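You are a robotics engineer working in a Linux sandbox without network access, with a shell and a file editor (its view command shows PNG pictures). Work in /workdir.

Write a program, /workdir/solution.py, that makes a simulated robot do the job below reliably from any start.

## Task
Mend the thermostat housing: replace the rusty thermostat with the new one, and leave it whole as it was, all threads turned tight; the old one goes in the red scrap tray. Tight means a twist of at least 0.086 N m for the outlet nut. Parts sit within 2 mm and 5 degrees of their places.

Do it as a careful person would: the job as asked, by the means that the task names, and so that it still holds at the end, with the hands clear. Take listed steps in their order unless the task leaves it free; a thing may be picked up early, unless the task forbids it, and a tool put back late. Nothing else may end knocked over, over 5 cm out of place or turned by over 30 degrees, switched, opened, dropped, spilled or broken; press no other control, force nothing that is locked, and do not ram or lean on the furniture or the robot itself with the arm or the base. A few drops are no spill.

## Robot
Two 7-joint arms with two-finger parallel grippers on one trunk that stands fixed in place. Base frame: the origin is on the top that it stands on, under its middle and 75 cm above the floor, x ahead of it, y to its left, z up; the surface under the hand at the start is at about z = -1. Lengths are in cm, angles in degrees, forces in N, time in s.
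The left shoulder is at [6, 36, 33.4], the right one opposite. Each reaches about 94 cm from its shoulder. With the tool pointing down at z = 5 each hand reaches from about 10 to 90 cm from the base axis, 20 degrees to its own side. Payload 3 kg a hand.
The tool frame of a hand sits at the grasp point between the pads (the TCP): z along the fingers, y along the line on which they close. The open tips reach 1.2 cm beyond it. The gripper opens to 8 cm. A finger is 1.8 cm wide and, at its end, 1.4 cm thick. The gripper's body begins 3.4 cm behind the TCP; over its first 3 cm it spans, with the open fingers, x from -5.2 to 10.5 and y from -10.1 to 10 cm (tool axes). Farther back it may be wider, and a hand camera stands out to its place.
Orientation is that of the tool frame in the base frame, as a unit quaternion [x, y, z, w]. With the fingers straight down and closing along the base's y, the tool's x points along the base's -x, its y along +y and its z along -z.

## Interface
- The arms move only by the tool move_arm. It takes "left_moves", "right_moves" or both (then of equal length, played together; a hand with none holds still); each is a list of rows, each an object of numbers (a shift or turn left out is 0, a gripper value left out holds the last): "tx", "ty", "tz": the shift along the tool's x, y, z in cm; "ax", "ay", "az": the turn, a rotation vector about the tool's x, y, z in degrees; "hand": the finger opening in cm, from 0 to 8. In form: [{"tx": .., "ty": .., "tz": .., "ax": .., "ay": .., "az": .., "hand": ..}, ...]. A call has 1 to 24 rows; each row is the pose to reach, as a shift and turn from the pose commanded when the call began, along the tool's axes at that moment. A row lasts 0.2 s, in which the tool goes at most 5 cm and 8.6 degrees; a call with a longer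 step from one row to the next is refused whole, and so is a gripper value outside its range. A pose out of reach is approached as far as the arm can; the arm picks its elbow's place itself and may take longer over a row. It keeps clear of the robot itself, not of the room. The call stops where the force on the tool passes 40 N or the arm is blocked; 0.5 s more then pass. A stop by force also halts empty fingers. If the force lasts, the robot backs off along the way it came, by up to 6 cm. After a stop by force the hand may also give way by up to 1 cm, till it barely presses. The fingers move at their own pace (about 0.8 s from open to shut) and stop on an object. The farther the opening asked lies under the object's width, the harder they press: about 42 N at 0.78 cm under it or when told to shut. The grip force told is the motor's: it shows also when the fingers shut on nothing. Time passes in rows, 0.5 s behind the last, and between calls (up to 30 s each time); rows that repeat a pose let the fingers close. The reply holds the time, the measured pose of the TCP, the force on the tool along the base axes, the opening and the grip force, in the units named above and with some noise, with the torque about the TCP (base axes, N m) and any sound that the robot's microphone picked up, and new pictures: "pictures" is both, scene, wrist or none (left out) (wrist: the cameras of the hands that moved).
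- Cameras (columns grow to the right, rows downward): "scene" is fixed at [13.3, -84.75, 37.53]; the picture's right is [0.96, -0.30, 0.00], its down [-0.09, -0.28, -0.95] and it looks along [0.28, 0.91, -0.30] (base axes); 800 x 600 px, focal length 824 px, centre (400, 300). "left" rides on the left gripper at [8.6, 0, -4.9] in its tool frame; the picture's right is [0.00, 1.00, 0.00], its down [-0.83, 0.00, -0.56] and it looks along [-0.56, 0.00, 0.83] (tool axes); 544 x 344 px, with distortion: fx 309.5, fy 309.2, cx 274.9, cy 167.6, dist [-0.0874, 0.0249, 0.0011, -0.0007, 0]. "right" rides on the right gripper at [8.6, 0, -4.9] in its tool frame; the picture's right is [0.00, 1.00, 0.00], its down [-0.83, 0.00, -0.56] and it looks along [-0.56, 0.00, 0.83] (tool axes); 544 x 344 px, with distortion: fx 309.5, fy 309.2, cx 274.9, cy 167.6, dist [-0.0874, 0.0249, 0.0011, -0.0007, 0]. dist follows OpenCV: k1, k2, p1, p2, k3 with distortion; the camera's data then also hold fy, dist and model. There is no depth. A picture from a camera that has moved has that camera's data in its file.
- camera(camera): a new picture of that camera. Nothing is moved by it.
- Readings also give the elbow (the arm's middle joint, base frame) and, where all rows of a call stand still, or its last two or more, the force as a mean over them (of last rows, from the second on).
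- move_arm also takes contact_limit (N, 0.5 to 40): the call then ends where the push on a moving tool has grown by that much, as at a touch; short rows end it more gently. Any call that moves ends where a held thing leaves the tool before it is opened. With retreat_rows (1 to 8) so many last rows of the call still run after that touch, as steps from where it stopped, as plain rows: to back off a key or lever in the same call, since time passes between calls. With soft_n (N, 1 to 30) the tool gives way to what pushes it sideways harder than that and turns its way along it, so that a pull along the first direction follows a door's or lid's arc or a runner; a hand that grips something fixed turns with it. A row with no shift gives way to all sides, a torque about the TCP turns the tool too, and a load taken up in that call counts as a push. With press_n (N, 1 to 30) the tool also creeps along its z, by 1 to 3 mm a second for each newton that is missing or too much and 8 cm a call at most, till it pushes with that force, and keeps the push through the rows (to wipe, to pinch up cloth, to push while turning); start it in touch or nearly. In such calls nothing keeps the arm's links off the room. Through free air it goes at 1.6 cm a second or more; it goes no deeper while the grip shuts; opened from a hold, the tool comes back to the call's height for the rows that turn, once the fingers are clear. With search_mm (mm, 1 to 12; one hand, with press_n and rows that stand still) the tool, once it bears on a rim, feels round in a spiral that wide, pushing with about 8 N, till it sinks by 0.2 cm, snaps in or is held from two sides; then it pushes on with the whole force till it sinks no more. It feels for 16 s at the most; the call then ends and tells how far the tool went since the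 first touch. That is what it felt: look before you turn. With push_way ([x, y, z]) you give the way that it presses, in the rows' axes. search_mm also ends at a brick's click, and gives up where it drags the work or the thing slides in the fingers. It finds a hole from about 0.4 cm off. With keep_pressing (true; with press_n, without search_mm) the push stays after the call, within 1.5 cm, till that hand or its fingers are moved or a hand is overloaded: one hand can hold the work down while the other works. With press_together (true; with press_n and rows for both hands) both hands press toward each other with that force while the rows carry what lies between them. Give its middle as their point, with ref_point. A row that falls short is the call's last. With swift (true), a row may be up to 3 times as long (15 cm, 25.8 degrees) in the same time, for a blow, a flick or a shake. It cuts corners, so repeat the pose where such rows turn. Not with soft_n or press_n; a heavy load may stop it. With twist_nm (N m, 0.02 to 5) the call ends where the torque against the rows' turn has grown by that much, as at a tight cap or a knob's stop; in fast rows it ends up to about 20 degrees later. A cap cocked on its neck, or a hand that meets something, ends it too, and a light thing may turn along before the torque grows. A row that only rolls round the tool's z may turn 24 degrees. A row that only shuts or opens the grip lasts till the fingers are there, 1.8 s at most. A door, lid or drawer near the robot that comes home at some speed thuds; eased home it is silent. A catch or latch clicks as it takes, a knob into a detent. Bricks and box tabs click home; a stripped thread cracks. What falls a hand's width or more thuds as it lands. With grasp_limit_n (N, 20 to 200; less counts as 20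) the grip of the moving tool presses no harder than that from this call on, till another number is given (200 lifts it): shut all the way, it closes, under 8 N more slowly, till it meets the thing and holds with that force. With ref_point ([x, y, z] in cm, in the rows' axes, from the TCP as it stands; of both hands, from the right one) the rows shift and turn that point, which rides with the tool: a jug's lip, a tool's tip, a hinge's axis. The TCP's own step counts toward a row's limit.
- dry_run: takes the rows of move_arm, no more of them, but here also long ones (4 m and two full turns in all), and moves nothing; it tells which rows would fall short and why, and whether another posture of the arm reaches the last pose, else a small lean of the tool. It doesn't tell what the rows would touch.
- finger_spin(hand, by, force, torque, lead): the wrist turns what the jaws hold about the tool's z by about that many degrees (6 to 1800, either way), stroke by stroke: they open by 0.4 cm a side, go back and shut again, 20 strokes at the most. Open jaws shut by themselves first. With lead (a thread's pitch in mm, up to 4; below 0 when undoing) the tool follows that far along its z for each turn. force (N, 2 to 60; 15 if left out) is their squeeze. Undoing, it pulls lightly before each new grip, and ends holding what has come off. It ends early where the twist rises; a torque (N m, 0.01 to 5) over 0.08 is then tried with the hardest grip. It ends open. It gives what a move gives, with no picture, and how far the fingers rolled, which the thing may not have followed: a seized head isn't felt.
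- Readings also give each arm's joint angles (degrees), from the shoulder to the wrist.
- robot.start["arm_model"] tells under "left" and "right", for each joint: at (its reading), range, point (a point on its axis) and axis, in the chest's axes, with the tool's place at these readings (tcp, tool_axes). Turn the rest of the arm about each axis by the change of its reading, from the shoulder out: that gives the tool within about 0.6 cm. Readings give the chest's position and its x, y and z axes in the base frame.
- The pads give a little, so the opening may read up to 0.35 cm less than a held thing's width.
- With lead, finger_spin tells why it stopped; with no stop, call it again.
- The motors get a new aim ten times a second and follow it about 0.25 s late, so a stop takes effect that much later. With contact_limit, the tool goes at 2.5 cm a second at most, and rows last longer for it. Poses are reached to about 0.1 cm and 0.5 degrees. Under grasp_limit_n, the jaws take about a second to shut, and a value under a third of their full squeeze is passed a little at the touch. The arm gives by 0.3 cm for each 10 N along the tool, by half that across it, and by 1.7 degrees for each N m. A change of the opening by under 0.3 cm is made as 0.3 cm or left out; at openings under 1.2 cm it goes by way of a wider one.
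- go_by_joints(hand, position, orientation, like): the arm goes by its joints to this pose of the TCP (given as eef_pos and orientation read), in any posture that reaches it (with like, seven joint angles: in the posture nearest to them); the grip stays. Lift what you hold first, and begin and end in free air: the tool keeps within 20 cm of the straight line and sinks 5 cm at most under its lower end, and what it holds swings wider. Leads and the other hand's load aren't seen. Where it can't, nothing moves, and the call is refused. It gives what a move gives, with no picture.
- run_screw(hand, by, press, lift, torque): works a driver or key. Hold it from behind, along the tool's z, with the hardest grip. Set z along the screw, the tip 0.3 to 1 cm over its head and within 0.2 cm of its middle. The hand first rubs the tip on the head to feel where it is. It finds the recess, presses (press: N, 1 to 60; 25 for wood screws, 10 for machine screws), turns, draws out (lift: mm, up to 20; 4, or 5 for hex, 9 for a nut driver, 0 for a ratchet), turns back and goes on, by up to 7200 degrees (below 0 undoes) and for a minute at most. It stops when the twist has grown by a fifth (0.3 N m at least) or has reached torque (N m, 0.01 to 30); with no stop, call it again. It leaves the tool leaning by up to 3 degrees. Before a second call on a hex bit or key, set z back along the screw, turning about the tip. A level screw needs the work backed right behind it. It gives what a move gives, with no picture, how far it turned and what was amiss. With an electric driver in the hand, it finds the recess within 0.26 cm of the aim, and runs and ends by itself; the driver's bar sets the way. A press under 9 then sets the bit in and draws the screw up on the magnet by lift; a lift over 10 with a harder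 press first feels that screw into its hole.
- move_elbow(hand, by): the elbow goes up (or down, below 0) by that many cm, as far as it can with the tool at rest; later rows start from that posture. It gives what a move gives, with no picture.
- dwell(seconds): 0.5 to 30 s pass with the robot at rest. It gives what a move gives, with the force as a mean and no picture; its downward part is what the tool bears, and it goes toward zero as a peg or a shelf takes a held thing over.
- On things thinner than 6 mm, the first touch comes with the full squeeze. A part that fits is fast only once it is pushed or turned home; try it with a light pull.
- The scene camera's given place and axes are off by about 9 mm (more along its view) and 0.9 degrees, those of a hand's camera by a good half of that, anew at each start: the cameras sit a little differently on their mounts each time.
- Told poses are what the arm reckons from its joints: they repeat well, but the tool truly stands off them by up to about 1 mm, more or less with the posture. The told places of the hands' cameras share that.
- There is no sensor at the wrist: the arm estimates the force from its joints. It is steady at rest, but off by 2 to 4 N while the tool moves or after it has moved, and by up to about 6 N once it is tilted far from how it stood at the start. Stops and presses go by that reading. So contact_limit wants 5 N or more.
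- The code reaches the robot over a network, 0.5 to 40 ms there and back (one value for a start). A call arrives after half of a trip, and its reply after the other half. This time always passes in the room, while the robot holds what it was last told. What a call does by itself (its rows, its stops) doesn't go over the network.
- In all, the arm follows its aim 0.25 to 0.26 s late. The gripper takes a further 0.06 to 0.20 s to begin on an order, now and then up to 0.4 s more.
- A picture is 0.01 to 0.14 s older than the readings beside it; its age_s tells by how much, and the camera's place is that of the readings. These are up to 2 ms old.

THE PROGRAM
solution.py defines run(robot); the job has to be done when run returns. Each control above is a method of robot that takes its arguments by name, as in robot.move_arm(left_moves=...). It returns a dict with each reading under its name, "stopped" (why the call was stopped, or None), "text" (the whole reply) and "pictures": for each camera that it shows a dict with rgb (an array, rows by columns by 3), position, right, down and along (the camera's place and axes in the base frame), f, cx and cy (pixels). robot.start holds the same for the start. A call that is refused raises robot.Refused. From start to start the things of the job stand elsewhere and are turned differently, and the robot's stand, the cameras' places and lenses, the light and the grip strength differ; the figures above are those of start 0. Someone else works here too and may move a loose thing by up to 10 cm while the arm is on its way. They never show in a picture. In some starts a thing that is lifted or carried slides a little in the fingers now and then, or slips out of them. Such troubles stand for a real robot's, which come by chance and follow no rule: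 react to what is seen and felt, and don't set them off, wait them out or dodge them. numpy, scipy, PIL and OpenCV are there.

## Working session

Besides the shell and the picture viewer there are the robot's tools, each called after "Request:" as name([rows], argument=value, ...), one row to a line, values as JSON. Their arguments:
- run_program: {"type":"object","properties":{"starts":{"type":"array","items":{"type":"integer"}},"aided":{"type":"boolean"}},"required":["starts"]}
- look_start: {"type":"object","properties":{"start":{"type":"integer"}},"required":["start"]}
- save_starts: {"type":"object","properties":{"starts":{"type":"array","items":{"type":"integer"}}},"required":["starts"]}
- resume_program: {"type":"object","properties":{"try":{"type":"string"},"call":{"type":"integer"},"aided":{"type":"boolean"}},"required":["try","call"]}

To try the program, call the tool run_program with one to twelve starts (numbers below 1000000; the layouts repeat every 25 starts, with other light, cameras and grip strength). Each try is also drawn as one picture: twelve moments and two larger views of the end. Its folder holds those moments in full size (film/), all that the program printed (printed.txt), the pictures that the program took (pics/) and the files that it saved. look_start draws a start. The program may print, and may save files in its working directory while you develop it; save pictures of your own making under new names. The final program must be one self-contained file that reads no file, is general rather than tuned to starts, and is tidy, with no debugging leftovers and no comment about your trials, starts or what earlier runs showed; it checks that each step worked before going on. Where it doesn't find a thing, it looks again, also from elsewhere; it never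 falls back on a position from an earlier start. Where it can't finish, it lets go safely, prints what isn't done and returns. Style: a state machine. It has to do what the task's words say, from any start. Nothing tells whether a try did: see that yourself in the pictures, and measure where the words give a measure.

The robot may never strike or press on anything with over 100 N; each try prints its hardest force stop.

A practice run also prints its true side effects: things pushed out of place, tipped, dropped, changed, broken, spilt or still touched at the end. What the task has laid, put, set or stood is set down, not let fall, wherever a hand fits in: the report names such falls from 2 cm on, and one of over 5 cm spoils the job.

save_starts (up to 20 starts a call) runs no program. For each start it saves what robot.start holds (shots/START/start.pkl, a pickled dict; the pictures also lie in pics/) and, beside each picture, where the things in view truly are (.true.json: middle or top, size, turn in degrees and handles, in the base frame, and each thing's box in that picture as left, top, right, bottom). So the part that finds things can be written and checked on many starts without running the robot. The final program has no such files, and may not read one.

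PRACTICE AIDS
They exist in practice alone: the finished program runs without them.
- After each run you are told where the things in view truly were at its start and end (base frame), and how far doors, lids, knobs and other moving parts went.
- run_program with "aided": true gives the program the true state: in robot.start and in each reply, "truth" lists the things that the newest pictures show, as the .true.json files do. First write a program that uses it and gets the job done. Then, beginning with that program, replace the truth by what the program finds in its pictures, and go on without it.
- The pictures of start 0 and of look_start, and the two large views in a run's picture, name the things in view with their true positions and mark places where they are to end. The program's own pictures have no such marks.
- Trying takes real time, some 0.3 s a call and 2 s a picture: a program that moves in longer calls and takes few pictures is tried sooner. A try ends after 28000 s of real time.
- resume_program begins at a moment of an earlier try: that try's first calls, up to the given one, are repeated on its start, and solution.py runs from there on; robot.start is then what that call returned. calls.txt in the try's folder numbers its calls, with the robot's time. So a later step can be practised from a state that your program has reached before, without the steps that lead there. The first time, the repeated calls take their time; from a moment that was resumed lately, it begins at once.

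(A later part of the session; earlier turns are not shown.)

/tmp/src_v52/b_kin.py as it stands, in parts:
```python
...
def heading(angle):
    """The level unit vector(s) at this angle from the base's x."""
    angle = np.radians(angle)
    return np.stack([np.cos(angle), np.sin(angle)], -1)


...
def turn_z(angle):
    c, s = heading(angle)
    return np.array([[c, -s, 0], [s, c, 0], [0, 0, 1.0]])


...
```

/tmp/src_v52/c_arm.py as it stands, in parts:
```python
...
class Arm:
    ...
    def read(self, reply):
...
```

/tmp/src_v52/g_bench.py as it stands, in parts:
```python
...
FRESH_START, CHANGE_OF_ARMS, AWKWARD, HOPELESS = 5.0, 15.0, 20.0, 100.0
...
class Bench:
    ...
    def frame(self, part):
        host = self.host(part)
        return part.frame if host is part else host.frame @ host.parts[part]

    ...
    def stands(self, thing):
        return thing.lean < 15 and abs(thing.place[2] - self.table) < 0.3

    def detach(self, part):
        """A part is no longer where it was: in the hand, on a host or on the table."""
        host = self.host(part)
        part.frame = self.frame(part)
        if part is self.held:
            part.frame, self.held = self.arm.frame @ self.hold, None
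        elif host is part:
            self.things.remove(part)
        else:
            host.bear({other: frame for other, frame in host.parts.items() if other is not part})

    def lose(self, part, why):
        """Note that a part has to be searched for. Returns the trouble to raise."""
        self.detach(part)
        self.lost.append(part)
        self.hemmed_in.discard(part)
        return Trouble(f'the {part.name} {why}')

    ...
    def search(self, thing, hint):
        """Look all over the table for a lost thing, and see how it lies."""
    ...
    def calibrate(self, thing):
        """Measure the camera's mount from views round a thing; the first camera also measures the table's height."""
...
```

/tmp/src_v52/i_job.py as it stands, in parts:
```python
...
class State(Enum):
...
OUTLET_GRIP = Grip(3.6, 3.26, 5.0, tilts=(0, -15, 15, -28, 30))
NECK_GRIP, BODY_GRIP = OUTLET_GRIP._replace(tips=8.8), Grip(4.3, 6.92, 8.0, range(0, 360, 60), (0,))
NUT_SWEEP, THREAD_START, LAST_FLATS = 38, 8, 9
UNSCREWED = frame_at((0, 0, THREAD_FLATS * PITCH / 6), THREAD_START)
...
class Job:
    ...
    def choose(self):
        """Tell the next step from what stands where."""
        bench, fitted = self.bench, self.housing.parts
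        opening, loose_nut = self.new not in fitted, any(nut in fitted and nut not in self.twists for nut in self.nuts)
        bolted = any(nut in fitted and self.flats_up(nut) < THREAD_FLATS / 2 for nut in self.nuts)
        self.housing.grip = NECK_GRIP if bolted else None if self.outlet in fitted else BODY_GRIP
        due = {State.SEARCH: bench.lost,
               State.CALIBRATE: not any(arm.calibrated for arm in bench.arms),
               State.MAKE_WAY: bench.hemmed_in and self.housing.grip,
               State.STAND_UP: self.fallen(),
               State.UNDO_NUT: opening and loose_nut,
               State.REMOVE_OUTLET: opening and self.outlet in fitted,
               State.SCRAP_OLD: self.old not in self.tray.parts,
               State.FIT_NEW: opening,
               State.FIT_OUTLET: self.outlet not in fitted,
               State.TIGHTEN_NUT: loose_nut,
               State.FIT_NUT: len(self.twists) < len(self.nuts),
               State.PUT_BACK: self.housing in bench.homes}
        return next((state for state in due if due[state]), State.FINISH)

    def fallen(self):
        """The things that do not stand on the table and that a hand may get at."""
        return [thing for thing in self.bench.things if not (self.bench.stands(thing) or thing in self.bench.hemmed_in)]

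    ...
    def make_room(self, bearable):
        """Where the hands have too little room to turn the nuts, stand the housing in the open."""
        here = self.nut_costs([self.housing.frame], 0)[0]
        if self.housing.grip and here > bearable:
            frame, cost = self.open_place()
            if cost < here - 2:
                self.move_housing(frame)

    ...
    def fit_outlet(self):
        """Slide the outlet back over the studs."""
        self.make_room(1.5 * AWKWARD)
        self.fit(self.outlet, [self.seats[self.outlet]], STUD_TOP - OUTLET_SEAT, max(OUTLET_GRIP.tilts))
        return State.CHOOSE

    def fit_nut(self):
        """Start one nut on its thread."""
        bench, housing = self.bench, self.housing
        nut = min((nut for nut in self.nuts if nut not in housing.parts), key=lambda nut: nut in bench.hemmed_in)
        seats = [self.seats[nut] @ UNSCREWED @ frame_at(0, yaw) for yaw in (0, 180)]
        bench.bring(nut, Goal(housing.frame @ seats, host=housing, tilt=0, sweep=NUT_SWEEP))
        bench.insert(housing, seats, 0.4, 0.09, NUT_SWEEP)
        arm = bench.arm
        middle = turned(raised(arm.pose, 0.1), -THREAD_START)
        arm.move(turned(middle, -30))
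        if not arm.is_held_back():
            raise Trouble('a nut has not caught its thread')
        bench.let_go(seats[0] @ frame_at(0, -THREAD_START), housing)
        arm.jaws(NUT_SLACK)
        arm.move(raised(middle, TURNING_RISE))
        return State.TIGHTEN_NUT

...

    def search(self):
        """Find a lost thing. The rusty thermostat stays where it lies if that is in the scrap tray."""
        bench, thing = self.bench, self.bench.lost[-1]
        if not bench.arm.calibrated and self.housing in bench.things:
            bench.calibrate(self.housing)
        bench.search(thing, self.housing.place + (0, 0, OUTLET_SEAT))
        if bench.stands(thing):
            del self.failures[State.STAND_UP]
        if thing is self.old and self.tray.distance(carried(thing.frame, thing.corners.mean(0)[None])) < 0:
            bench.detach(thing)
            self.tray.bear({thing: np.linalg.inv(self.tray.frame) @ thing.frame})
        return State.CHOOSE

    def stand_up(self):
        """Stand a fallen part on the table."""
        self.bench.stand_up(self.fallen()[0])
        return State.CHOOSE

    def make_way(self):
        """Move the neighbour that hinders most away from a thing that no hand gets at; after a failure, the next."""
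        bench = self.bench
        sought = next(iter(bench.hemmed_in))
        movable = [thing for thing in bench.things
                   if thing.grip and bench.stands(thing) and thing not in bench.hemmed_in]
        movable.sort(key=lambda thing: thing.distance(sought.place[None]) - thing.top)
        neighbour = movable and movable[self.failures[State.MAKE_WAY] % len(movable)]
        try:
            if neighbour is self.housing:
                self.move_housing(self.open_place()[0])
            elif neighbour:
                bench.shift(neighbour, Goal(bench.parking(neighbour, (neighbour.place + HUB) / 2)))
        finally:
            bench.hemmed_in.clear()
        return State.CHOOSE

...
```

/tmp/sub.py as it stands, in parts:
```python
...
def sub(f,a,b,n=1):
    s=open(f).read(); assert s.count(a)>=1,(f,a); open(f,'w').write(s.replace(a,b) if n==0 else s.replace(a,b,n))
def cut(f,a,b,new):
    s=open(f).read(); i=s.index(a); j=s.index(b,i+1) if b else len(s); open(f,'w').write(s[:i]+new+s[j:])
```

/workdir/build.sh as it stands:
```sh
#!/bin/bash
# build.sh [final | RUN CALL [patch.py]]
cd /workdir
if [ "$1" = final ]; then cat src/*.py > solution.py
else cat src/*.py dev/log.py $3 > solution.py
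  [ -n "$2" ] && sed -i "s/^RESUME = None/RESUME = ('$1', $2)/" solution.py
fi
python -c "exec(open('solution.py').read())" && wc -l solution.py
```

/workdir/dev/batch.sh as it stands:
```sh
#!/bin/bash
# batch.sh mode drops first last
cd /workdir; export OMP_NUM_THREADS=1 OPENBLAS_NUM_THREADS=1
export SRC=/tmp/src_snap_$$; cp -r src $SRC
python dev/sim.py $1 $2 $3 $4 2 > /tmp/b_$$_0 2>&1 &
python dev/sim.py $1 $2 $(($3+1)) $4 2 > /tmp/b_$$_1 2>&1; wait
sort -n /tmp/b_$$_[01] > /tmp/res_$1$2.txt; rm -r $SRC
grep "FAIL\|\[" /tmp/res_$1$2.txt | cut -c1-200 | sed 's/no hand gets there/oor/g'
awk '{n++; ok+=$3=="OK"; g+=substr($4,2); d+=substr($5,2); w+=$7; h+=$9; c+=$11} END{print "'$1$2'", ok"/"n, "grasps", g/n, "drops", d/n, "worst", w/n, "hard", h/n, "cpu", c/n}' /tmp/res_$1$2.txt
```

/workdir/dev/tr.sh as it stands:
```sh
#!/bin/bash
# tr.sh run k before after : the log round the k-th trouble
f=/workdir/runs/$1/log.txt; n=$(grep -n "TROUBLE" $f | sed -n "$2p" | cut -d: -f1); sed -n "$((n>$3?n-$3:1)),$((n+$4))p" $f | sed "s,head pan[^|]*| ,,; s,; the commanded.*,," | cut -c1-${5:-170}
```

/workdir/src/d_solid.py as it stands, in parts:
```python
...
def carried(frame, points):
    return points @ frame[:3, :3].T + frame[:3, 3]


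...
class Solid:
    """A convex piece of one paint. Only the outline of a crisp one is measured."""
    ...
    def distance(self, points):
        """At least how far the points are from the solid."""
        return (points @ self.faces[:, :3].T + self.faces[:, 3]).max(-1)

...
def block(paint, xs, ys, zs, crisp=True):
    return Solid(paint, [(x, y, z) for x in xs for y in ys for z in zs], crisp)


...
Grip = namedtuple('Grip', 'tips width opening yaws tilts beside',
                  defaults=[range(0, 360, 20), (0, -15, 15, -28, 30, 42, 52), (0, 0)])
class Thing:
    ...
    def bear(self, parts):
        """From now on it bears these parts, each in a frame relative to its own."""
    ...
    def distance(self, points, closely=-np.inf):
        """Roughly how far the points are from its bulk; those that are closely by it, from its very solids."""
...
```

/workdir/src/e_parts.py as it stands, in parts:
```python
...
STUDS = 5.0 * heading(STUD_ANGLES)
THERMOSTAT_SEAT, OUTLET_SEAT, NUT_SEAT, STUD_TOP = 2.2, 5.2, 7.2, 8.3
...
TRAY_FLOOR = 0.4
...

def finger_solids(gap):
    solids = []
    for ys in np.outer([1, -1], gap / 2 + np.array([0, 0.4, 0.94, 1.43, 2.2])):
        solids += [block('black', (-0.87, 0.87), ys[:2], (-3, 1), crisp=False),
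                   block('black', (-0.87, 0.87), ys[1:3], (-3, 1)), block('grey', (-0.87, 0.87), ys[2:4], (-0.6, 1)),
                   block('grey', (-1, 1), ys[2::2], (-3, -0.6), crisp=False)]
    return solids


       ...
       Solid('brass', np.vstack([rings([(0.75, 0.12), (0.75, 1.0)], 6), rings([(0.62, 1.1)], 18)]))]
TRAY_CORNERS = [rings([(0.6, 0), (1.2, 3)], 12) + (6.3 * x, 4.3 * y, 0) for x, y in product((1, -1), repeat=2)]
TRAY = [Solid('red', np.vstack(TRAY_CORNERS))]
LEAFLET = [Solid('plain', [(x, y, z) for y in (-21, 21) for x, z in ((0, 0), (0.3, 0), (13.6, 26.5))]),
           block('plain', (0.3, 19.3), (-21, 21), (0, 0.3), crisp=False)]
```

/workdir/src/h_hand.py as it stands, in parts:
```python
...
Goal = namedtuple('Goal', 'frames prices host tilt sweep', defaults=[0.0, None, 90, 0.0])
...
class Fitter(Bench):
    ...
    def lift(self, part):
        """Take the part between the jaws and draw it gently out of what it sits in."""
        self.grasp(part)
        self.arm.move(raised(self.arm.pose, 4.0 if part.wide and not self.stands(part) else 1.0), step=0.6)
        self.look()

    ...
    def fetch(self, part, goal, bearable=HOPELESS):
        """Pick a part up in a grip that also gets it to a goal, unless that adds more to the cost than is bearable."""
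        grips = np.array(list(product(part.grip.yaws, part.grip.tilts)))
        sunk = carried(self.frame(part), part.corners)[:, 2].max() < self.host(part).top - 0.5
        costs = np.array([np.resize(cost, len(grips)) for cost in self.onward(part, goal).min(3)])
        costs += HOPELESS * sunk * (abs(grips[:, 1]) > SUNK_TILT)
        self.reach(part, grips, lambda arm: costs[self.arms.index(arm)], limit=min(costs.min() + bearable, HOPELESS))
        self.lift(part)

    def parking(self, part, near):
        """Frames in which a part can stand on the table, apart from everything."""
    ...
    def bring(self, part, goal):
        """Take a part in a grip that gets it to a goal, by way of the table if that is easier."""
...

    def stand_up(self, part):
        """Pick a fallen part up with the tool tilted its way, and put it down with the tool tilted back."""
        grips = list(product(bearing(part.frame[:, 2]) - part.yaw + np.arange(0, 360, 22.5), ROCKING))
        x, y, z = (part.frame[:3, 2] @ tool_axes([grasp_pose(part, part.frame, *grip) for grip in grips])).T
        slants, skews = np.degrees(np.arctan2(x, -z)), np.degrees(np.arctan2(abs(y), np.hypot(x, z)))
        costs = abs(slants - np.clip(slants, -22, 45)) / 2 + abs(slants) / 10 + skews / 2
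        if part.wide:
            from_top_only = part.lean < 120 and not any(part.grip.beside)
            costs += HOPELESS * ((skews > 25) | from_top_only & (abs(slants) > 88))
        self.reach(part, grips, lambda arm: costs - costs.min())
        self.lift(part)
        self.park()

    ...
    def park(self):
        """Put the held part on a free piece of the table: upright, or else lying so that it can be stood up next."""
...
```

View /workdir/view/m.png

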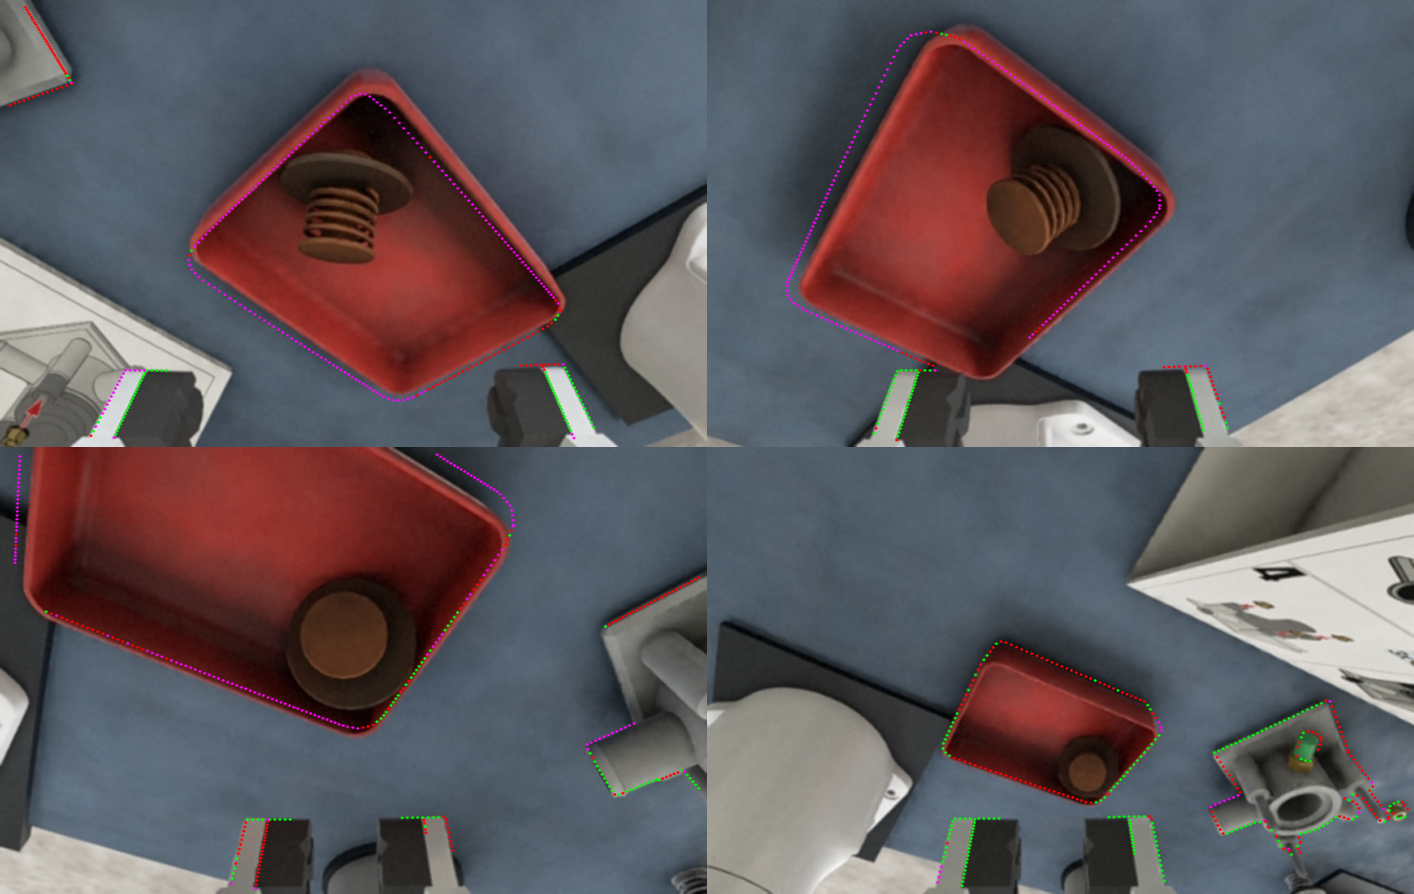

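```bash
cd /workdir && cat > /tmp/e.py <<'EOF'
exec(open('/tmp/sub.py').read())
cut('src/e_parts.py',"TRAY_CORNERS = [","LEAFLET =",'''TRAY = [block('red', (-6.6, 6.6), (-4.6, 4.6), (0, TRAY_FLOOR), crisp=False),
        *tray_walls(6.3, 4.3, (0, 180)), *tray_walls(4.3, 6.3, (90, 270))]
''')
sub('src/e_parts.py','''def finger_solids(gap):''','''def tray_walls(distance, half_length, angles):
    corners = [(distance + radius * x, side * (half_length + radius * y), z)
               for radius, z in ((0.6, 0), (1.2, 3)) for x, y in heading([0, 30, 60]) for side in (1, -1)]
    return [Solid('red', corners @ turn_z(angle).T) for angle in angles]


def finger_solids(gap):''')
sub('src/i_job.py','''NUT_SWEEP, THREAD_START''','''LUG_GRIP = Grip(-0.2, 1.84, 3.4)
NUT_SWEEP, THREAD_START''')
sub('src/i_job.py','''        due = {State.SEARCH''','''        self.outlet.grip = OUTLET_GRIP
        due = {State.SEARCH''')
cut('src/i_job.py','    def search(self):','    def make_way','''    def search(self):
        """Find a lost thing."""
        bench, thing = self.bench, self.bench.lost[-1]
        if not bench.arm.calibrated and self.housing in bench.things:
            bench.calibrate(self.housing)
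        bench.search(thing, self.housing.place + (0, 0, OUTLET_SEAT))
        if bench.stands(thing):
            del self.failures[State.STAND_UP]
        return State.CHOOSE

    def stand_up(self):
        """Stand a fallen part on the table.

        Where no hand gets at it, the outlet is taken by its top lug, and the rusty thermostat may stay in the tray.
        """
        bench, part = self.bench, self.fallen()[0]
        try:
            bench.pick_up_fallen(part)
        except OutOfReach:
            if part is self.old and self.tray.distance(carried(part.frame, part.corners.mean(0)[None])) < 0:
                bench.detach(part)
                self.tray.bear({part: np.linalg.inv(self.tray.frame) @ part.frame})
                return State.CHOOSE
            if part is not self.outlet:
                raise
            part.grip = LUG_GRIP._replace(beside=1.05 * STUDS[np.argmax(STUDS @ part.frame[2, :2])])
            bench.pick_up_fallen(part)
        bench.park()
        return State.CHOOSE

''')
sub('src/h_hand.py','''    def stand_up(self, part):
        """Pick a fallen part up with the tool tilted its way, and put it down with the tool tilted back."""''','''    def pick_up_fallen(self, part):
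        """Pick a fallen part up with the tool tilted its way, so that it stands once the tool is tilted back."""''')
sub('src/h_hand.py','''        self.lift(part)
        self.park()
''','''        self.lift(part)
''')
sub('src/g_bench.py','''        self.lost.append(part)
        self.hemmed_in.discard(part)
''','''        self.lost.append(part)
''')
sub('src/g_bench.py','''        part.frame = self.frame(part)
        if part is self.held:''','''        part.frame = self.frame(part)
        self.hemmed_in.discard(part)
        if part is self.held:''')
sub('src/i_job.py','''        bench.bring(nut, Goal(''','''        self.make_room(1.5 * AWKWARD)
        bench.bring(nut, Goal(''')
EOF
python /tmp/e.py; awk 'length>120{print FILENAME": "FNR}' src/*.py; cat dev/base0.py; export OMP_NUM_THREADS=1 OPENBLAS_NUM_THREADS=1; time python dev/sim.py same 1 1,21,22,38,47 & python dev/sim.py same 1 57,58,60,72; wait
```

```text
import json, pickle, time
import numpy as np
from scipy.spatial.transform import Rotation as Rot
np.set_printoptions(precision=2, suppress=True, linewidth=200)

def down(yaw, pitch=0.0):
    return Rot.from_euler('z', yaw, degrees=True).as_matrix() @ np.diag([-1., 1., -1.]) @ Rot.from_euler('y', pitch, degrees=True).as_matrix()

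class H:
    def __init__(s, robot, side):
        s.r, s.side = robot, side
        s.take(robot.start); s.sync()
        s.shots = []
    def take(s, rep):
        s.rep = rep
        s.p = np.array(rep[s.side + '_eef_pos']); s.R = Rot.from_quat(rep[s.side + '_orientation']).as_matrix()
        s.q = np.array(rep[s.side + '_joint angles']); s.gap = rep[s.side + '_finger_gap']
        s.F = np.array(rep[s.side + '_wrist_force']); s.T = np.array(rep[s.side + '_ft_torque'])
        return rep
    def sync(s):
        s.cp, s.cR = s.p.copy(), s.R.copy()
    def yaw(s):
        return np.degrees(np.arctan2(-s.R[0, 1], s.R[1, 1]))
    def show(s, tag=''):
        print(tag, 't', s.rep['clock'], 'p', s.p, 'yaw %.1f' % s.yaw(), 'q', s.q, 'gap', s.gap, 'gf', s.rep[s.side + '_grasp_force'], 'F', s.F, 'T', s.T, s.rep['stopped'])
    def row(s, p, R, hand=None):
        t = s.cR.T @ (np.array(p) - s.cp); a = Rot.from_matrix(s.cR.T @ R).as_rotvec(degrees=True)
        d = dict(zip(('tx', 'ty', 'tz', 'ax', 'ay', 'az'), map(float, [*t, *a])))
        if hand is not None: d['hand'] = hand
        return d
    def move(s, p=None, R=None, hand=None, step=4., astep=8., hold=0, **kw):
        p = s.cp if p is None else np.array(p, float); R = s.cR if R is None else R
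        rv = Rot.from_matrix(s.cR.T @ R).as_rotvec()
        n = max(1, int(np.ceil(np.linalg.norm(p - s.cp) / step)), int(np.ceil(np.degrees(np.linalg.norm(rv)) / astep)))
        poses = [(s.cp + (p - s.cp) * k / n, s.cR @ Rot.from_rotvec(rv * k / n).as_matrix()) for k in range(1, n + 1)]
        poses += [poses[-1]] * hold
        while poses:
            part, poses = poses[:24], poses[24:]
            rep = s.take(s.r.move_arm(**{s.side + '_moves': [s.row(a, b, hand) for a, b in part]}, **kw))
            if rep['stopped']:
                print('STOP', rep['stopped']); s.sync(); return rep
            s.cp, s.cR = part[-1]
        return rep
    def joints(s, p, R, like=None):
        kw = {} if like is None else {'like': [float(x) for x in like]}
        rep = s.take(s.r.go_by_joints(hand=s.side, position=[float(x) for x in p], orientation=[float(x) for x in Rot.from_matrix(R).as_quat()], **kw))
        s.cp, s.cR = np.array(p, float), R
        return rep
    def snap(s):
        rep = s.r.camera(camera=s.side)
        s.shots.append((rep, s.rep))
        return rep
    def save(s, name='shots.pkl'):
        pickle.dump(s.shots, open(name, 'wb'))

def extra(rep):
    skip = ('clock', 'left_', 'right_', 'chest')
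    return ' | '.join(l for l in rep['text'].split('\n') if not l.startswith(skip))

def things(rep, name):
    return [t for t in (rep['truth']['things'] if isinstance(rep['truth'], dict) else rep['truth']) if t['name'] == name]

def tell(robot, names=('outlet nut', 'thermostat housing'), cam='left'):
    rep = robot.camera(camera=cam)
    print('   truth', [(t['name'][:9], t['centre'], t['yaw'], t['tilt']) for t in rep['truth'] if t['name'] in names])
    return rep

def tr(h, names=('outlet nut', 'thermostat housing')):
    return [(t['name'][:3], t['centre'], t['yaw'], t['tilt']) for t in h.rep['truth'] if t['name'] in names]

def strokes(h, n, way, grip=1.1):
    lead = 0.125 / 6
    while n > 0:
        m = min(3, n); n -= m
        rows = []
        for j in range(m):
            rows.append(dict(tz=way * lead * j, hand=grip))
            rows += [dict(tz=way * lead * (j + i / 3), az=way * 20. * i) for i in (1, 2, 3)]
            rows.append(dict(tz=way * lead * (j + 1), az=way * 60., hand=1.85))
            rows += [dict(tz=way * lead * (j + 1), az=way * 20. * i) for i in (2, 1, 0)]
        rep = h.take(h.r.move_arm(**{h.side + '_moves': rows}, grasp_limit_n=200))
        h.cp = h.cp + h.cR[:, 2] * way * lead * m
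        if rep['stopped']: h.show('STOP'); h.sync(); return
1 L1 OK g11 d1 worst 19 hard 0 cpu 9 
57 L10 OK g14 d1 worst 28 hard 0 cpu 20 
58 L11 OK g14 d1 worst 22 hard 0 cpu 17 
21 L22 FAIL g12 d1 worst 31 hard 1 cpu 32 [9x STAND_UP: no hand gets there] [1x MAKE_WAY: no hand gets there] 
60 L13 OK g14 d1 worst 16 hard 0 cpu 14 
72 L0 OK g13 d1 worst 19 hard 0 cpu 10 
22 L23 OK g14 d1 worst 24 hard 0 cpu 21 
38 L15 OK g14 d1 worst 24 hard 0 cpu 21 
47 L24 OK g13 d1 worst 23 hard 0 cpu 18 
real	1m41.385s
user	1m40.292s
sys	0m0.526s
```

```bash
cd /workdir && (dev/batch.sh same 0 0 96; dev/batch.sh wide 0 0 96; dev/batch.sh same 1 0 96) > /tmp/batches.txt 2>&1; cat /tmp/batches.txt
```

```text
Still running in the background as job /tmp/bash_jobs.1000/279171a1be19 (pid 13220).
```

```bash
sleep 200; cat /tmp/batches.txt
```

```text
same0 96/96 grasps 12.0833 drops 0 worst 24.6667 hard 0.15625 cpu 13.3125
9 L10 OK g15 d0 worst 28 hard 0 cpu 23 [1x FIT_NEW: the right arm stopped: fell short] 
wide0 96/96 grasps 11.9583 drops 0 worst 24.2188 hard 0.09375 cpu 12.0312
```

```bash
cat /tmp/batches.txt; cd /workdir; ./build.sh; cp -r src /tmp/src_v53
```

```text
same0 96/96 grasps 12.0833 drops 0 worst 24.6667 hard 0.15625 cpu 13.3125
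9 L10 OK g15 d0 worst 28 hard 0 cpu 23 [1x FIT_NEW: the right arm stopped: fell short] 
wide0 96/96 grasps 11.9583 drops 0 worst 24.2188 hard 0.09375 cpu 12.0312
0 L0 OK g14 d1 worst 31 hard 1 cpu 26 [1x FIT_NUT: oor] 
6 L6 OK g17 d1 worst 23 hard 0 cpu 34 [1x STAND_UP: oor] 
17 L18 OK g13 d1 worst 21 hard 0 cpu 19 [1x FIT_NUT: oor] 
20 L21 OK g16 d1 worst 29 hard 0 cpu 33 [1x STAND_UP: oor] 
21 L22 FAIL g12 d1 worst 31 hard 1 cpu 36 [9x STAND_UP: oor] [1x MAKE_WAY: oor] 
23 L24 FAIL g17 d1 worst 22 hard 0 cpu 82 [9x FIT_NUT: oor] 
25 L1 OK g12 d1 worst 27 hard 0 cpu 17 [1x FIT_NUT: oor] 
26 L2 OK g16 d1 worst 28 hard 0 cpu 34 [1x STAND_UP: oor] 
35 L12 OK g14 d1 worst 26 hard 0 cpu 27 [1x FIT_NUT: oor] 
36 L13 OK g14 d1 worst 16 hard 0 cpu 25 [1x FIT_NUT: oor] 
43 L20 OK g13 d1 worst 20 hard 0 cpu 23 [1x FIT_NUT: oor] 
50 L2 OK g15 d1 worst 25 hard 0 cpu 26 [1x STAND_UP: oor] 
69 L22 FAIL g7 d1 worst 24 hard 0 cpu 56 [9x SEARCH: the new thermostat is nowhere to be seen] 
74 L2 OK g14 d1 worst 24 hard 0 cpu 19 [1x STAND_UP: oor] 
82 L11 OK g13 d1 worst 22 hard 0 cpu 20 [1x FIT_NUT: oor] 
85 L14 OK g13 d1 worst 24 hard 0 cpu 19 [1x FIT_NUT: oor] 
93 L22 OK g14 d1 worst 26 hard 0 cpu 26 [1x FIT_NUT: oor] 
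same1 93/96 grasps 13.2917 drops 0.979167 worst 25.6042 hard 0.197917 cpu 20.0208
2001 solution.py
```

Request:
run_program(starts=[601,603,604,607,609,612,614,616,619,621,622,623])

```text
start 601: the program ran to its end; ended at 1441 s after 928 calls; force stops 0; side effects: none; picture: runs/052_start601/film.png
truly, at the start (base frame, cm): thermostat housing middle [20.0, -12.0, 4.0], turned -72.0 degrees; new thermostat middle [33.2, -25.9, 2.0], turned 172.0 degrees; water outlet middle [21.6, -11.0, 8.1], turned -72.0 degrees; outlet nut middle [25.2, -9.8, 7.6], turned -72.0 degrees; outlet nut middle [16.7, -8.1, 7.6], turned -72.0 degrees; outlet nut middle [19.5, -16.3, 7.6], turned -72.0 degrees; scrap top [15.0, 21.2, 0.3], turned -80.0 degrees; leaflet middle [50.0, -8.7, 13.1], turned -75.0 degrees
truly, at the end (base frame, cm): thermostat housing middle [19.2, -11.3, 4.0], turned -72.0 degrees; new thermostat middle [19.7, -10.7, 4.2], turned 168.0 degrees; water outlet middle [20.9, -10.3, 8.1], turned -72.0 degrees; outlet nut middle [24.4, -9.1, 7.6], turned 45.0 degrees; outlet nut middle [16.0, -7.3, 7.6], turned 45.0 degrees; outlet nut middle [18.7, -15.5, 7.6], turned 44.0 degrees; rusty thermostat middle [15.4, 18.9, 2.4], turned 170.0 degrees; scrap top [15.0, 21.2, 0.3], turned -80.0 degrees; leaflet middle [50.0, -8.7, 13.1], turned -75.0 degrees
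Done. Twists of the nuts: 0.18 N m, 0.21 N m, 0.12 N m

start 603: the program ran to its end; ended at 1441 s after 946 calls; force stops 0; side effects: none; picture: runs/052_start603/film.png
truly, at the start (base frame, cm): thermostat housing middle [11.6, 15.7, 3.8], turned -48.0 degrees; new thermostat middle [16.4, -3.9, 1.7], turned -3.0 degrees; water outlet middle [12.7, 17.3, 7.8], turned -48.0 degrees; outlet nut middle [15.5, 19.8, 7.4], turned -48.0 degrees; outlet nut middle [12.8, 11.6, 7.4], turned -48.0 degrees; leaflet middle [51.0, 16.9, 12.9], turned -84.0 degrees; red scrap tray middle [25.7, 36.3, 1.1], turned -96.0 degrees
truly, at the end (base frame, cm): thermostat housing middle [11.7, 15.8, 3.8], turned -48.0 degrees; new thermostat middle [11.9, 16.7, 3.9], turned 19.0 degrees; water outlet middle [12.8, 17.4, 7.8], turned -48.0 degrees; outlet nut middle [15.6, 19.9, 7.4], turned -172.0 degrees; outlet nut middle [7.1, 18.1, 7.4], turned -111.0 degrees; outlet nut middle [12.9, 11.7, 7.4], turned 65.0 degrees; rusty thermostat middle [25.5, 34.4, 2.1], turned 154.0 degrees; scrap top [25.7, 36.3, 0.0], turned -96.0 degrees; leaflet middle [51.0, 16.9, 12.9], turned -84.0 degrees
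Done. Twists of the nuts: 0.17 N m, 0.24 N m, 0.19 N m

start 604: the program ran to its end; ended at 1410 s after 944 calls; force stops 0; side effects: none; picture: runs/052_start604/film.png
truly, at the start (base frame, cm): thermostat housing middle [21.7, -21.9, 3.4], turned -59.0 degrees; new thermostat middle [27.1, -37.0, 1.3], turned 109.0 degrees; water outlet middle [23.1, -20.6, 7.4], turned -59.0 degrees; outlet nut middle [26.3, -18.6, 7.0], turned -59.0 degrees; outlet nut middle [17.7, -18.8, 7.0], turned -59.0 degrees; outlet nut middle [22.1, -26.2, 7.0], turned -59.0 degrees; scrap top [17.6, 10.2, -0.4], turned -77.0 degrees; leaflet middle [43.4, -2.7, 12.5], turned -66.0 degrees
truly, at the end (base frame, cm): thermostat housing middle [21.8, -22.0, 3.4], turned -58.0 degrees; water outlet middle [23.2, -20.6, 7.4], turned -59.0 degrees; outlet nut middle [26.4, -18.6, 7.0], turned 58.0 degrees; outlet nut middle [17.7, -18.9, 7.0], turned 61.0 degrees; outlet nut middle [22.3, -26.2, 7.0], turned -1.0 degrees; rusty thermostat middle [18.0, 8.1, 1.7], turned -167.0 degrees; leaflet middle [43.4, -2.7, 12.5], turned -66.0 degrees; red scrap tray middle [17.6, 10.2, 0.7], turned -77.0 degrees
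Done. Twists of the nuts: 0.20 N m, 0.15 N m, 0.30 N m

start 607: the simulator could not run this start; take another

start 609: the program ran to its end; ended at 2060 s after 985 calls; force stops 0; side effects: none; picture: runs/052_start609/film.png
truly, at the start (base frame, cm): thermostat housing middle [21.9, -11.5, 4.0], turned -99.0 degrees; new thermostat middle [9.5, -22.5, 1.9], turned -90.0 degrees; water outlet middle [23.8, -11.3, 8.0], turned -99.0 degrees; outlet nut middle [27.6, -11.9, 7.6], turned -99.0 degrees; outlet nut middle [20.8, -6.5, 7.6], turned -99.0 degrees; outlet nut middle [19.5, -15.1, 7.6], turned -99.0 degrees; leaflet middle [48.5, -13.6, 13.1], turned -91.0 degrees
truly, at the end (base frame, cm): thermostat housing middle [22.0, -11.6, 4.0], turned -100.0 degrees; new thermostat middle [22.7, -11.3, 4.1], turned 21.0 degrees; water outlet middle [23.9, -11.6, 8.0], turned -100.0 degrees; outlet nut middle [27.6, -12.1, 7.6], turned 19.0 degrees; outlet nut middle [20.9, -6.6, 7.6], turned -161.0 degrees; outlet nut middle [19.5, -15.2, 7.6], turned -43.0 degrees; rusty thermostat middle [24.4, 14.0, 2.3], turned -90.0 degrees; leaflet middle [48.5, -13.6, 13.1], turned -91.0 degrees; red scrap tray middle [24.8, 16.0, 1.3], turned -99.0 degrees
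Done. Twists of the nuts: 0.22 N m, 0.21 N m, 0.11 N m

start 612: the program ran to its end; ended at 1474 s after 963 calls; force stops 0; side effects: none; picture: runs/052_start612/film.png
truly, at the start (base frame, cm): thermostat housing middle [8.2, 16.5, 4.1], turned -68.0 degrees; new thermostat middle [11.5, -7.4, 2.0], turned 20.0 degrees; water outlet middle [9.8, 17.6, 8.1], turned -68.0 degrees; outlet nut middle [13.3, 19.0, 7.7], turned -68.0 degrees; outlet nut middle [4.7, 20.2, 7.7], turned -68.0 degrees; outlet nut middle [8.0, 12.2, 7.7], turned -68.0 degrees; scrap top [24.6, 41.8, 0.3], turned -98.0 degrees; leaflet middle [49.6, 22.5, 13.2], turned -104.0 degrees; red scrap tray middle [24.6, 41.8, 1.4], turned -98.0 degrees
truly, at the end (base frame, cm): thermostat housing middle [8.2, 16.4, 4.1], turned -68.0 degrees; water outlet middle [9.8, 17.6, 8.1], turned -68.0 degrees; outlet nut middle [13.2, 19.0, 7.7], turned 49.0 degrees; outlet nut middle [4.7, 20.2, 7.7], turned 48.0 degrees; outlet nut middle [7.9, 12.1, 7.7], turned 108.0 degrees; rusty thermostat middle [24.3, 39.8, 2.4], turned -28.0 degrees; scrap top [24.6, 41.8, 0.3], turned -98.0 degrees; leaflet middle [49.6, 22.5, 13.2], turned -104.0 degrees
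Done. Twists of the nuts: 0.16 N m, 0.25 N m, 0.12 N m

start 614: the program ran to its end; ended at 1521 s after 1080 calls; force stops 0; side effects: none; picture: runs/052_start614/film.png
truly, at the start (base frame, cm): thermostat housing middle [15.5, -17.3, 3.8], turned -125.0 degrees; new thermostat middle [32.4, -11.2, 1.8], turned 113.0 degrees; water outlet middle [17.2, -18.0, 7.9], turned -125.0 degrees; outlet nut middle [20.4, -20.2, 7.4], turned -125.0 degrees; outlet nut middle [16.6, -12.3, 7.4], turned -125.0 degrees; outlet nut middle [11.7, -19.5, 7.4], turned -125.0 degrees; scrap top [23.3, 26.6, 0.1], turned -94.0 degrees; leaflet middle [52.5, 8.3, 12.9], turned -91.0 degrees
truly, at the end (base frame, cm): thermostat housing middle [15.4, -17.3, 3.8], turned -125.0 degrees; water outlet middle [17.2, -18.1, 7.9], turned -125.0 degrees; outlet nut middle [20.3, -20.2, 7.4], turned 114.0 degrees; outlet nut middle [16.6, -12.4, 7.4], turned -109.0 degrees; outlet nut middle [11.7, -19.5, 7.4], turned -91.0 degrees; rusty thermostat middle [23.5, 24.5, 2.2], turned 179.0 degrees; scrap top [23.3, 26.6, 0.1], turned -94.0 degrees; leaflet middle [52.5, 8.3, 12.9], turned -91.0 degrees
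Done. Twists of the nuts: 0.24 N m, 0.16 N m, 0.14 N m

start 616: the program ran to its end; ended at 1391 s after 909 calls; force stops 0; side effects: none; picture: runs/052_start616/film.png
truly, at the start (base frame, cm): thermostat housing middle [18.0, -11.3, 3.2], turned -146.0 degrees; new thermostat middle [18.9, -29.1, 1.1], turned 17.0 degrees; water outlet middle [19.4, -12.6, 7.2], turned -146.0 degrees; outlet nut middle [21.5, -15.7, 6.7], turned -146.0 degrees; outlet nut middle [20.9, -7.1, 6.7], turned -146.0 degrees; outlet nut middle [13.7, -11.9, 6.7], turned -146.0 degrees; rusty thermostat middle [18.7, -11.6, 3.3], turned -146.0 degrees; scrap top [20.5, 8.0, -0.6], turned -93.0 degrees; leaflet middle [47.3, -20.4, 12.3], turned -91.0 degrees; red scrap tray middle [20.5, 8.0, 0.5], turned -93.0 degrees
truly, at the end (base frame, cm): thermostat housing middle [18.0, -11.2, 3.2], turned -146.0 degrees; new thermostat middle [18.8, -11.5, 3.3], turned 5.0 degrees; water outlet middle [19.4, -12.6, 7.2], turned -146.0 degrees; outlet nut middle [21.6, -15.7, 6.8], turned -27.0 degrees; outlet nut middle [21.0, -7.0, 6.8], turned -26.0 degrees; outlet nut middle [13.8, -11.9, 6.8], turned 32.0 degrees; rusty thermostat middle [20.0, 6.1, 1.5], turned -163.0 degrees; scrap top [20.5, 8.0, -0.6], turned -93.0 degrees; red scrap tray middle [20.5, 8.0, 0.5], turned -93.0 degrees; leaflet middle [47.3, -20.4, 12.3], turned -91.0 degrees
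Done. Twists of the nuts: 0.17 N m, 0.17 N m, 0.24 N m

start 619: the program ran to its end; ended at 1352 s after 917 calls; force stops 0; side effects: none; picture: runs/052_start619/film.png
truly, at the start (base frame, cm): thermostat housing middle [16.3, 13.7, 3.7], turned -68.0 degrees; new thermostat middle [20.6, -4.9, 1.6], turned 59.0 degrees; water outlet middle [17.8, 14.7, 7.8], turned -68.0 degrees; outlet nut middle [21.3, 16.1, 7.3], turned -68.0 degrees; outlet nut middle [12.8, 17.4, 7.3], turned -68.0 degrees; outlet nut middle [16.0, 9.4, 7.3], turned -68.0 degrees; rusty thermostat middle [16.7, 14.3, 3.8], turned -68.0 degrees; scrap top [27.3, 36.6, 0.0], turned -101.0 degrees; leaflet middle [48.7, -5.7, 12.8], turned -100.0 degrees; red scrap tray middle [27.3, 36.6, 1.1], turned -101.0 degrees
truly, at the end (base frame, cm): thermostat housing middle [16.3, 13.6, 3.7], turned -69.0 degrees; new thermostat middle [16.8, 14.3, 3.8], turned 41.0 degrees; water outlet middle [17.9, 14.8, 7.8], turned -69.0 degrees; outlet nut middle [21.4, 16.1, 7.3], turned -133.0 degrees; outlet nut middle [12.9, 17.4, 7.3], turned 44.0 degrees; outlet nut middle [16.0, 9.3, 7.3], turned -16.0 degrees; rusty thermostat middle [26.9, 34.6, 2.0], turned 169.0 degrees; scrap top [27.3, 36.6, 0.0], turned -101.0 degrees; leaflet middle [48.7, -5.7, 12.8], turned -100.0 degrees
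Done. Twists of the nuts: 0.20 N m, 0.12 N m, 0.41 N m

start 621: the program ran to its end; ended at 1506 s after 1019 calls; force stops 1, the hardest at 44 N; side effects: none; picture: runs/052_start621/film.png
truly, at the start (base frame, cm): thermostat housing middle [21.6, -8.4, 3.8], turned -112.0 degrees; new thermostat middle [3.1, -16.3, 1.7], turned 147.0 degrees; water outlet middle [23.5, -8.7, 7.9], turned -112.0 degrees; scrap top [19.8, 18.9, 0.1], turned -90.0 degrees; leaflet middle [43.8, 4.1, 12.9], turned -86.0 degrees
truly, at the end (base frame, cm): thermostat housing middle [21.7, -8.4, 3.8], turned -111.0 degrees; new thermostat middle [22.4, -8.2, 3.9], turned -170.0 degrees; water outlet middle [23.5, -8.6, 7.9], turned -111.0 degrees; outlet nut middle [27.1, -10.0, 7.4], turned -85.0 degrees; outlet nut middle [21.6, -3.3, 7.4], turned -114.0 degrees; outlet nut middle [18.5, -11.4, 7.4], turned 8.0 degrees; rusty thermostat middle [19.7, 18.4, 2.1], turned 140.0 degrees; scrap top [19.8, 18.9, 0.1], turned -90.0 degrees; leaflet middle [41.5, 11.2, 12.9], turned -88.0 degrees; red scrap tray middle [19.8, 18.9, 1.2], turned -90.0 degrees
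Done. Twists of the nuts: 0.11 N m, 0.32 N m, 0.30 N m

start 622: the program ran to its end; ended at 1504 s after 997 calls; force stops 0; side effects: th outlet is still touched; picture: runs/052_start622/film.png
truly, at the start (base frame, cm): thermostat housing middle [19.7, -18.5, 3.9], turned -153.0 degrees; new thermostat middle [22.0, -38.8, 1.8], turned -160.0 degrees; water outlet middle [20.9, -20.0, 7.9], turned -153.0 degrees; outlet nut middle [23.1, -14.7, 7.5], turned -153.0 degrees; outlet nut middle [15.4, -18.6, 7.5], turned -153.0 degrees; scrap top [15.1, 9.8, 0.1], turned -78.0 degrees; leaflet middle [42.9, -1.2, 13.0], turned -81.0 degrees
truly, at the end (base frame, cm): thermostat housing middle [25.7, 28.7, 12.6], turned 133.0 degrees; water outlet middle [25.7, 27.1, 16.8], turned 134.0 degrees; outlet nut middle [23.0, 24.4, 17.0], turned -108.0 degrees; outlet nut middle [27.0, -4.9, 0.3], turned -90.0 degrees; rusty thermostat middle [15.5, 7.8, 2.2], turned -48.0 degrees; scrap top [15.1, 9.8, 0.1], turned -78.0 degrees; red scrap tray middle [15.1, 9.8, 1.2], turned -78.0 degrees; leaflet middle [43.6, 0.3, 13.0], turned -79.0 degrees
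Not done: tightening the nuts, putting the housing back

start 623: the program ran to its end; ended at 1673 s after 1161 calls; force stops 0; side effects: none; picture: runs/052_start623/film.png
truly, at the start (base frame, cm): thermostat housing middle [16.5, 10.7, 3.4], turned 119.0 degrees; new thermostat middle [-1.4, 19.8, 1.3], turned 123.0 degrees; water outlet middle [15.1, 9.4, 7.4], turned 119.0 degrees; outlet nut middle [20.4, 7.4, 7.0], turned 119.0 degrees; outlet nut middle [16.2, 15.0, 7.0], turned 119.0 degrees
truly, at the end (base frame, cm): thermostat housing middle [16.5, 10.5, 3.4], turned 119.0 degrees; new thermostat middle [16.1, 9.8, 3.5], turned -92.0 degrees; water outlet middle [15.1, 9.2, 7.4], turned 119.0 degrees; outlet nut middle [11.8, 7.4, 7.0], turned -91.0 degrees; outlet nut middle [20.4, 7.2, 7.0], turned 176.0 degrees; outlet nut middle [16.3, 14.8, 7.0], turned 174.0 degrees; rusty thermostat middle [1.8, -14.9, 1.7], turned 91.0 degrees; scrap top [3.3, -13.8, -0.4], turned -173.0 degrees
Done. Twists of the nuts: 0.19 N m, 0.20 N m, 0.15 N m
```

```bash
cd /workdir; for d in runs/052_*; do echo "== $d"; grep "^[A-Z_]*:" $d/log.txt | cut -c1-150 | uniq -c | head -12; done; dev/tr.sh 052_start622 1 22 12
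```

```text
== runs/052_start601
      1 TIGHTEN_NUT: the left arm stopped: stopped in row 1 (left hand): the held thing left the tool; the commanded pose is now the measured one
== runs/052_start603
      1 SCRAP_OLD: the right arm stopped: fell short
== runs/052_start604
== runs/052_start609
      1 REMOVE_OUTLET: the left arm stopped: stopped in row 7 (left hand): the held thing left the tool; the commanded pose is now the measured one
      1 RECOVER: the outlet has slipped out of the fingers
== runs/052_start612
== runs/052_start614
      1 UNDO_NUT: the left arm stopped: stopped in row 16 (left hand): the held thing left the tool; the commanded pose is now the measured one
      1 RECOVER: the nut has slipped out of the fingers
      1 FIT_NUT: the left arm stopped: stopped in row 5 (left hand): the held thing left the tool; the commanded pose is now the measured one
      1 RECOVER: the nut has slipped out of the fingers
      1 STAND_UP: the nut was put down askew
== runs/052_start616
== runs/052_start619
== runs/052_start621
      1 UNDO_NUT: the left arm stopped: stopped in row 1 (left hand): the force on the tool passed its limit at 44 N (the readings are from after the stop); t
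      1 UNDO_NUT: the left arm stopped: stopped in row 8 (left hand): the held thing left the tool; the commanded pose is now the measured one
      1 RECOVER: the nut has slipped out of the fingers
== runs/052_start622
      1 REMOVE_OUTLET: the left arm stopped: stopped in row 13 (left hand): the held thing left the tool; the commanded pose is now the measured one
      1 RECOVER: the left arm stopped: stopped in row 1 (left hand): the held thing left the tool; the commanded pose is now the measured one
      1 RECOVER: the outlet has slipped out of the fingers
      1 FIT_NUT: a nut has not caught its thread
      1 RECOVER: something stands where the nut was to go
      2 FIT_NUT: no hand gets there
      1 MAKE_WAY: something stands where the housing was to go
      2 RECOVER: something stands where the housing was to go
      6 RECOVER: no hand gets there
== runs/052_start623
      1 UNDO_NUT: something stands where the housing was to go
      1 SCRAP_OLD: the left arm stopped: stopped in row 3 (left hand): the held thing left the tool; the commanded pose is now the measured one
      1 RECOVER: the rusty thermostat has slipped out of the fingers
      1 FIT_NUT: the right arm stopped: stopped in row 24 (right hand): the held thing left the tool; the commanded pose is now the measured one
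      1 RECOVER: the nut has slipped out of the fingers
 198    424   sees housing True 0.9 [ 24.26 -12.01  -0.17] -61.74 
 203    450   sees housing True 0.89 [ 24.32 -12.02  -0.17] -61.64 
 208    479   sees housing True 0.91 [ 24.32 -12.04  -0.17] -61.65 
 213    506   sees housing True 0.91 [ 24.38 -11.94  -0.17] -61.52 
 217    511   go [ 0.    0.   -0.02] F [-1.8  0.8 -2. ] 1.25
 218    512   go [-0.01  0.02 -0.03] F [-2.7  0.1  0.3] 1.25
 220    513   grasp nut 1.25 37.0 [0.15 0.   1.52] F [-2.7  0.   0.1]
 222    514   check_hold nut 0.74 gap 1.25 fit [ 0.15 -0.    1.46] [0. 0. 0.] hold [0.15 0.   1.52]  
 226    525   approach left [26.15  8.   13.55  0.   -0.11] cost l23 l36 q [ -7. -24.  72. 163.  44.  33.  24.]
 227    525   check_hold nut 1.0 gap 1.22 fit [ 0.15 -0.    1.63] [ 0. -0.  0.] hold [0.15 0.   1.52]  
 229    530   check_hold nut 0.95 gap 1.22 fit [ 0.15 -0.    1.65] [-0.  0. -0.] hold [0.15 0.   1.52] SLID 
 230    532   go [0.01 0.03 0.1 ] F [-1.6 -1.3 -1.3] 1.22
 234    535   sees nut True 0.96 [26.07  8.07 -0.17] -0.38 
 234    535  remove_outlet ========= cpu 13
 237    540   approach left [ 24.38 -11.94  13.53 -41.52 -15.  ] cost l3 r2 l1 l1 r1 q [-47. -23. 123. 141.  35.  17.   6.]
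 238    540   sees housing True 0.79 [ 24.32 -11.89  -0.17] -61.36 
 240    541   sees housing True 0.76 [ 24.32 -11.87  -0.17] -61.49 
 242    543   settle [ 0.02  0.06 -0.  ] [-0.06  0.35] F [ 0.5 -0.8  0.5]
 245    547   settle [-0.01 -0.02 -0.06] [ 0.05 -0.01] F [-1.   0.5  0.9]
 247    548   grasp outlet 3.2 37.2 [ 1.28 -0.    4.77] F [-1.2  0.5  1. ]
 249    550   check_hold outlet 0.95 gap 3.2 fit [ 1.23 -0.01  4.97] [-0.  -0.4 -0.4] hold [ 1.28 -0.    4.77] SLID 
 253    560      !! move_arm heard: thud | stopped in row 13 (left hand): the held thing left the tool
 253    560    TROUBLE in approach the left arm stopped: stopped in row 13 (left hand): the held thing left the tool
REMOVE_OUTLET: the left arm stopped: stopped in row 13 (left hand): the held thing left the tool
 253    560  recover ========= cpu 15
 254    561     !! move_arm stopped in row 1 (left hand): the held thing left the tool
 254    561   TROUBLE in recover the left arm stopped: stopped in row 1 (left hand): the held thing left the tool
RECOVER: the left arm stopped: stopped in row 1 (left hand): the held thing left the tool
 254    561  recover ========= cpu 15
 256    561    TROUBLE in check_hold the outlet has slipped out of the fingers
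RECOVER: the outlet has slipped out of the fingers
 256    561  recover ========= cpu 15
 258    564  search ========= cpu 15
 261    567   approach left [ 36.74 -31.15  21.83 -65.     0.  ] cost l1 q [ 56.  41.  13.  75. -10.  64.   5.]
 266    571   approach left [  41.28  -30.55   21.83 -100.      0.  ] cost l1 q [ 50.  46.  18.  69. -14.  68. -32.]
```

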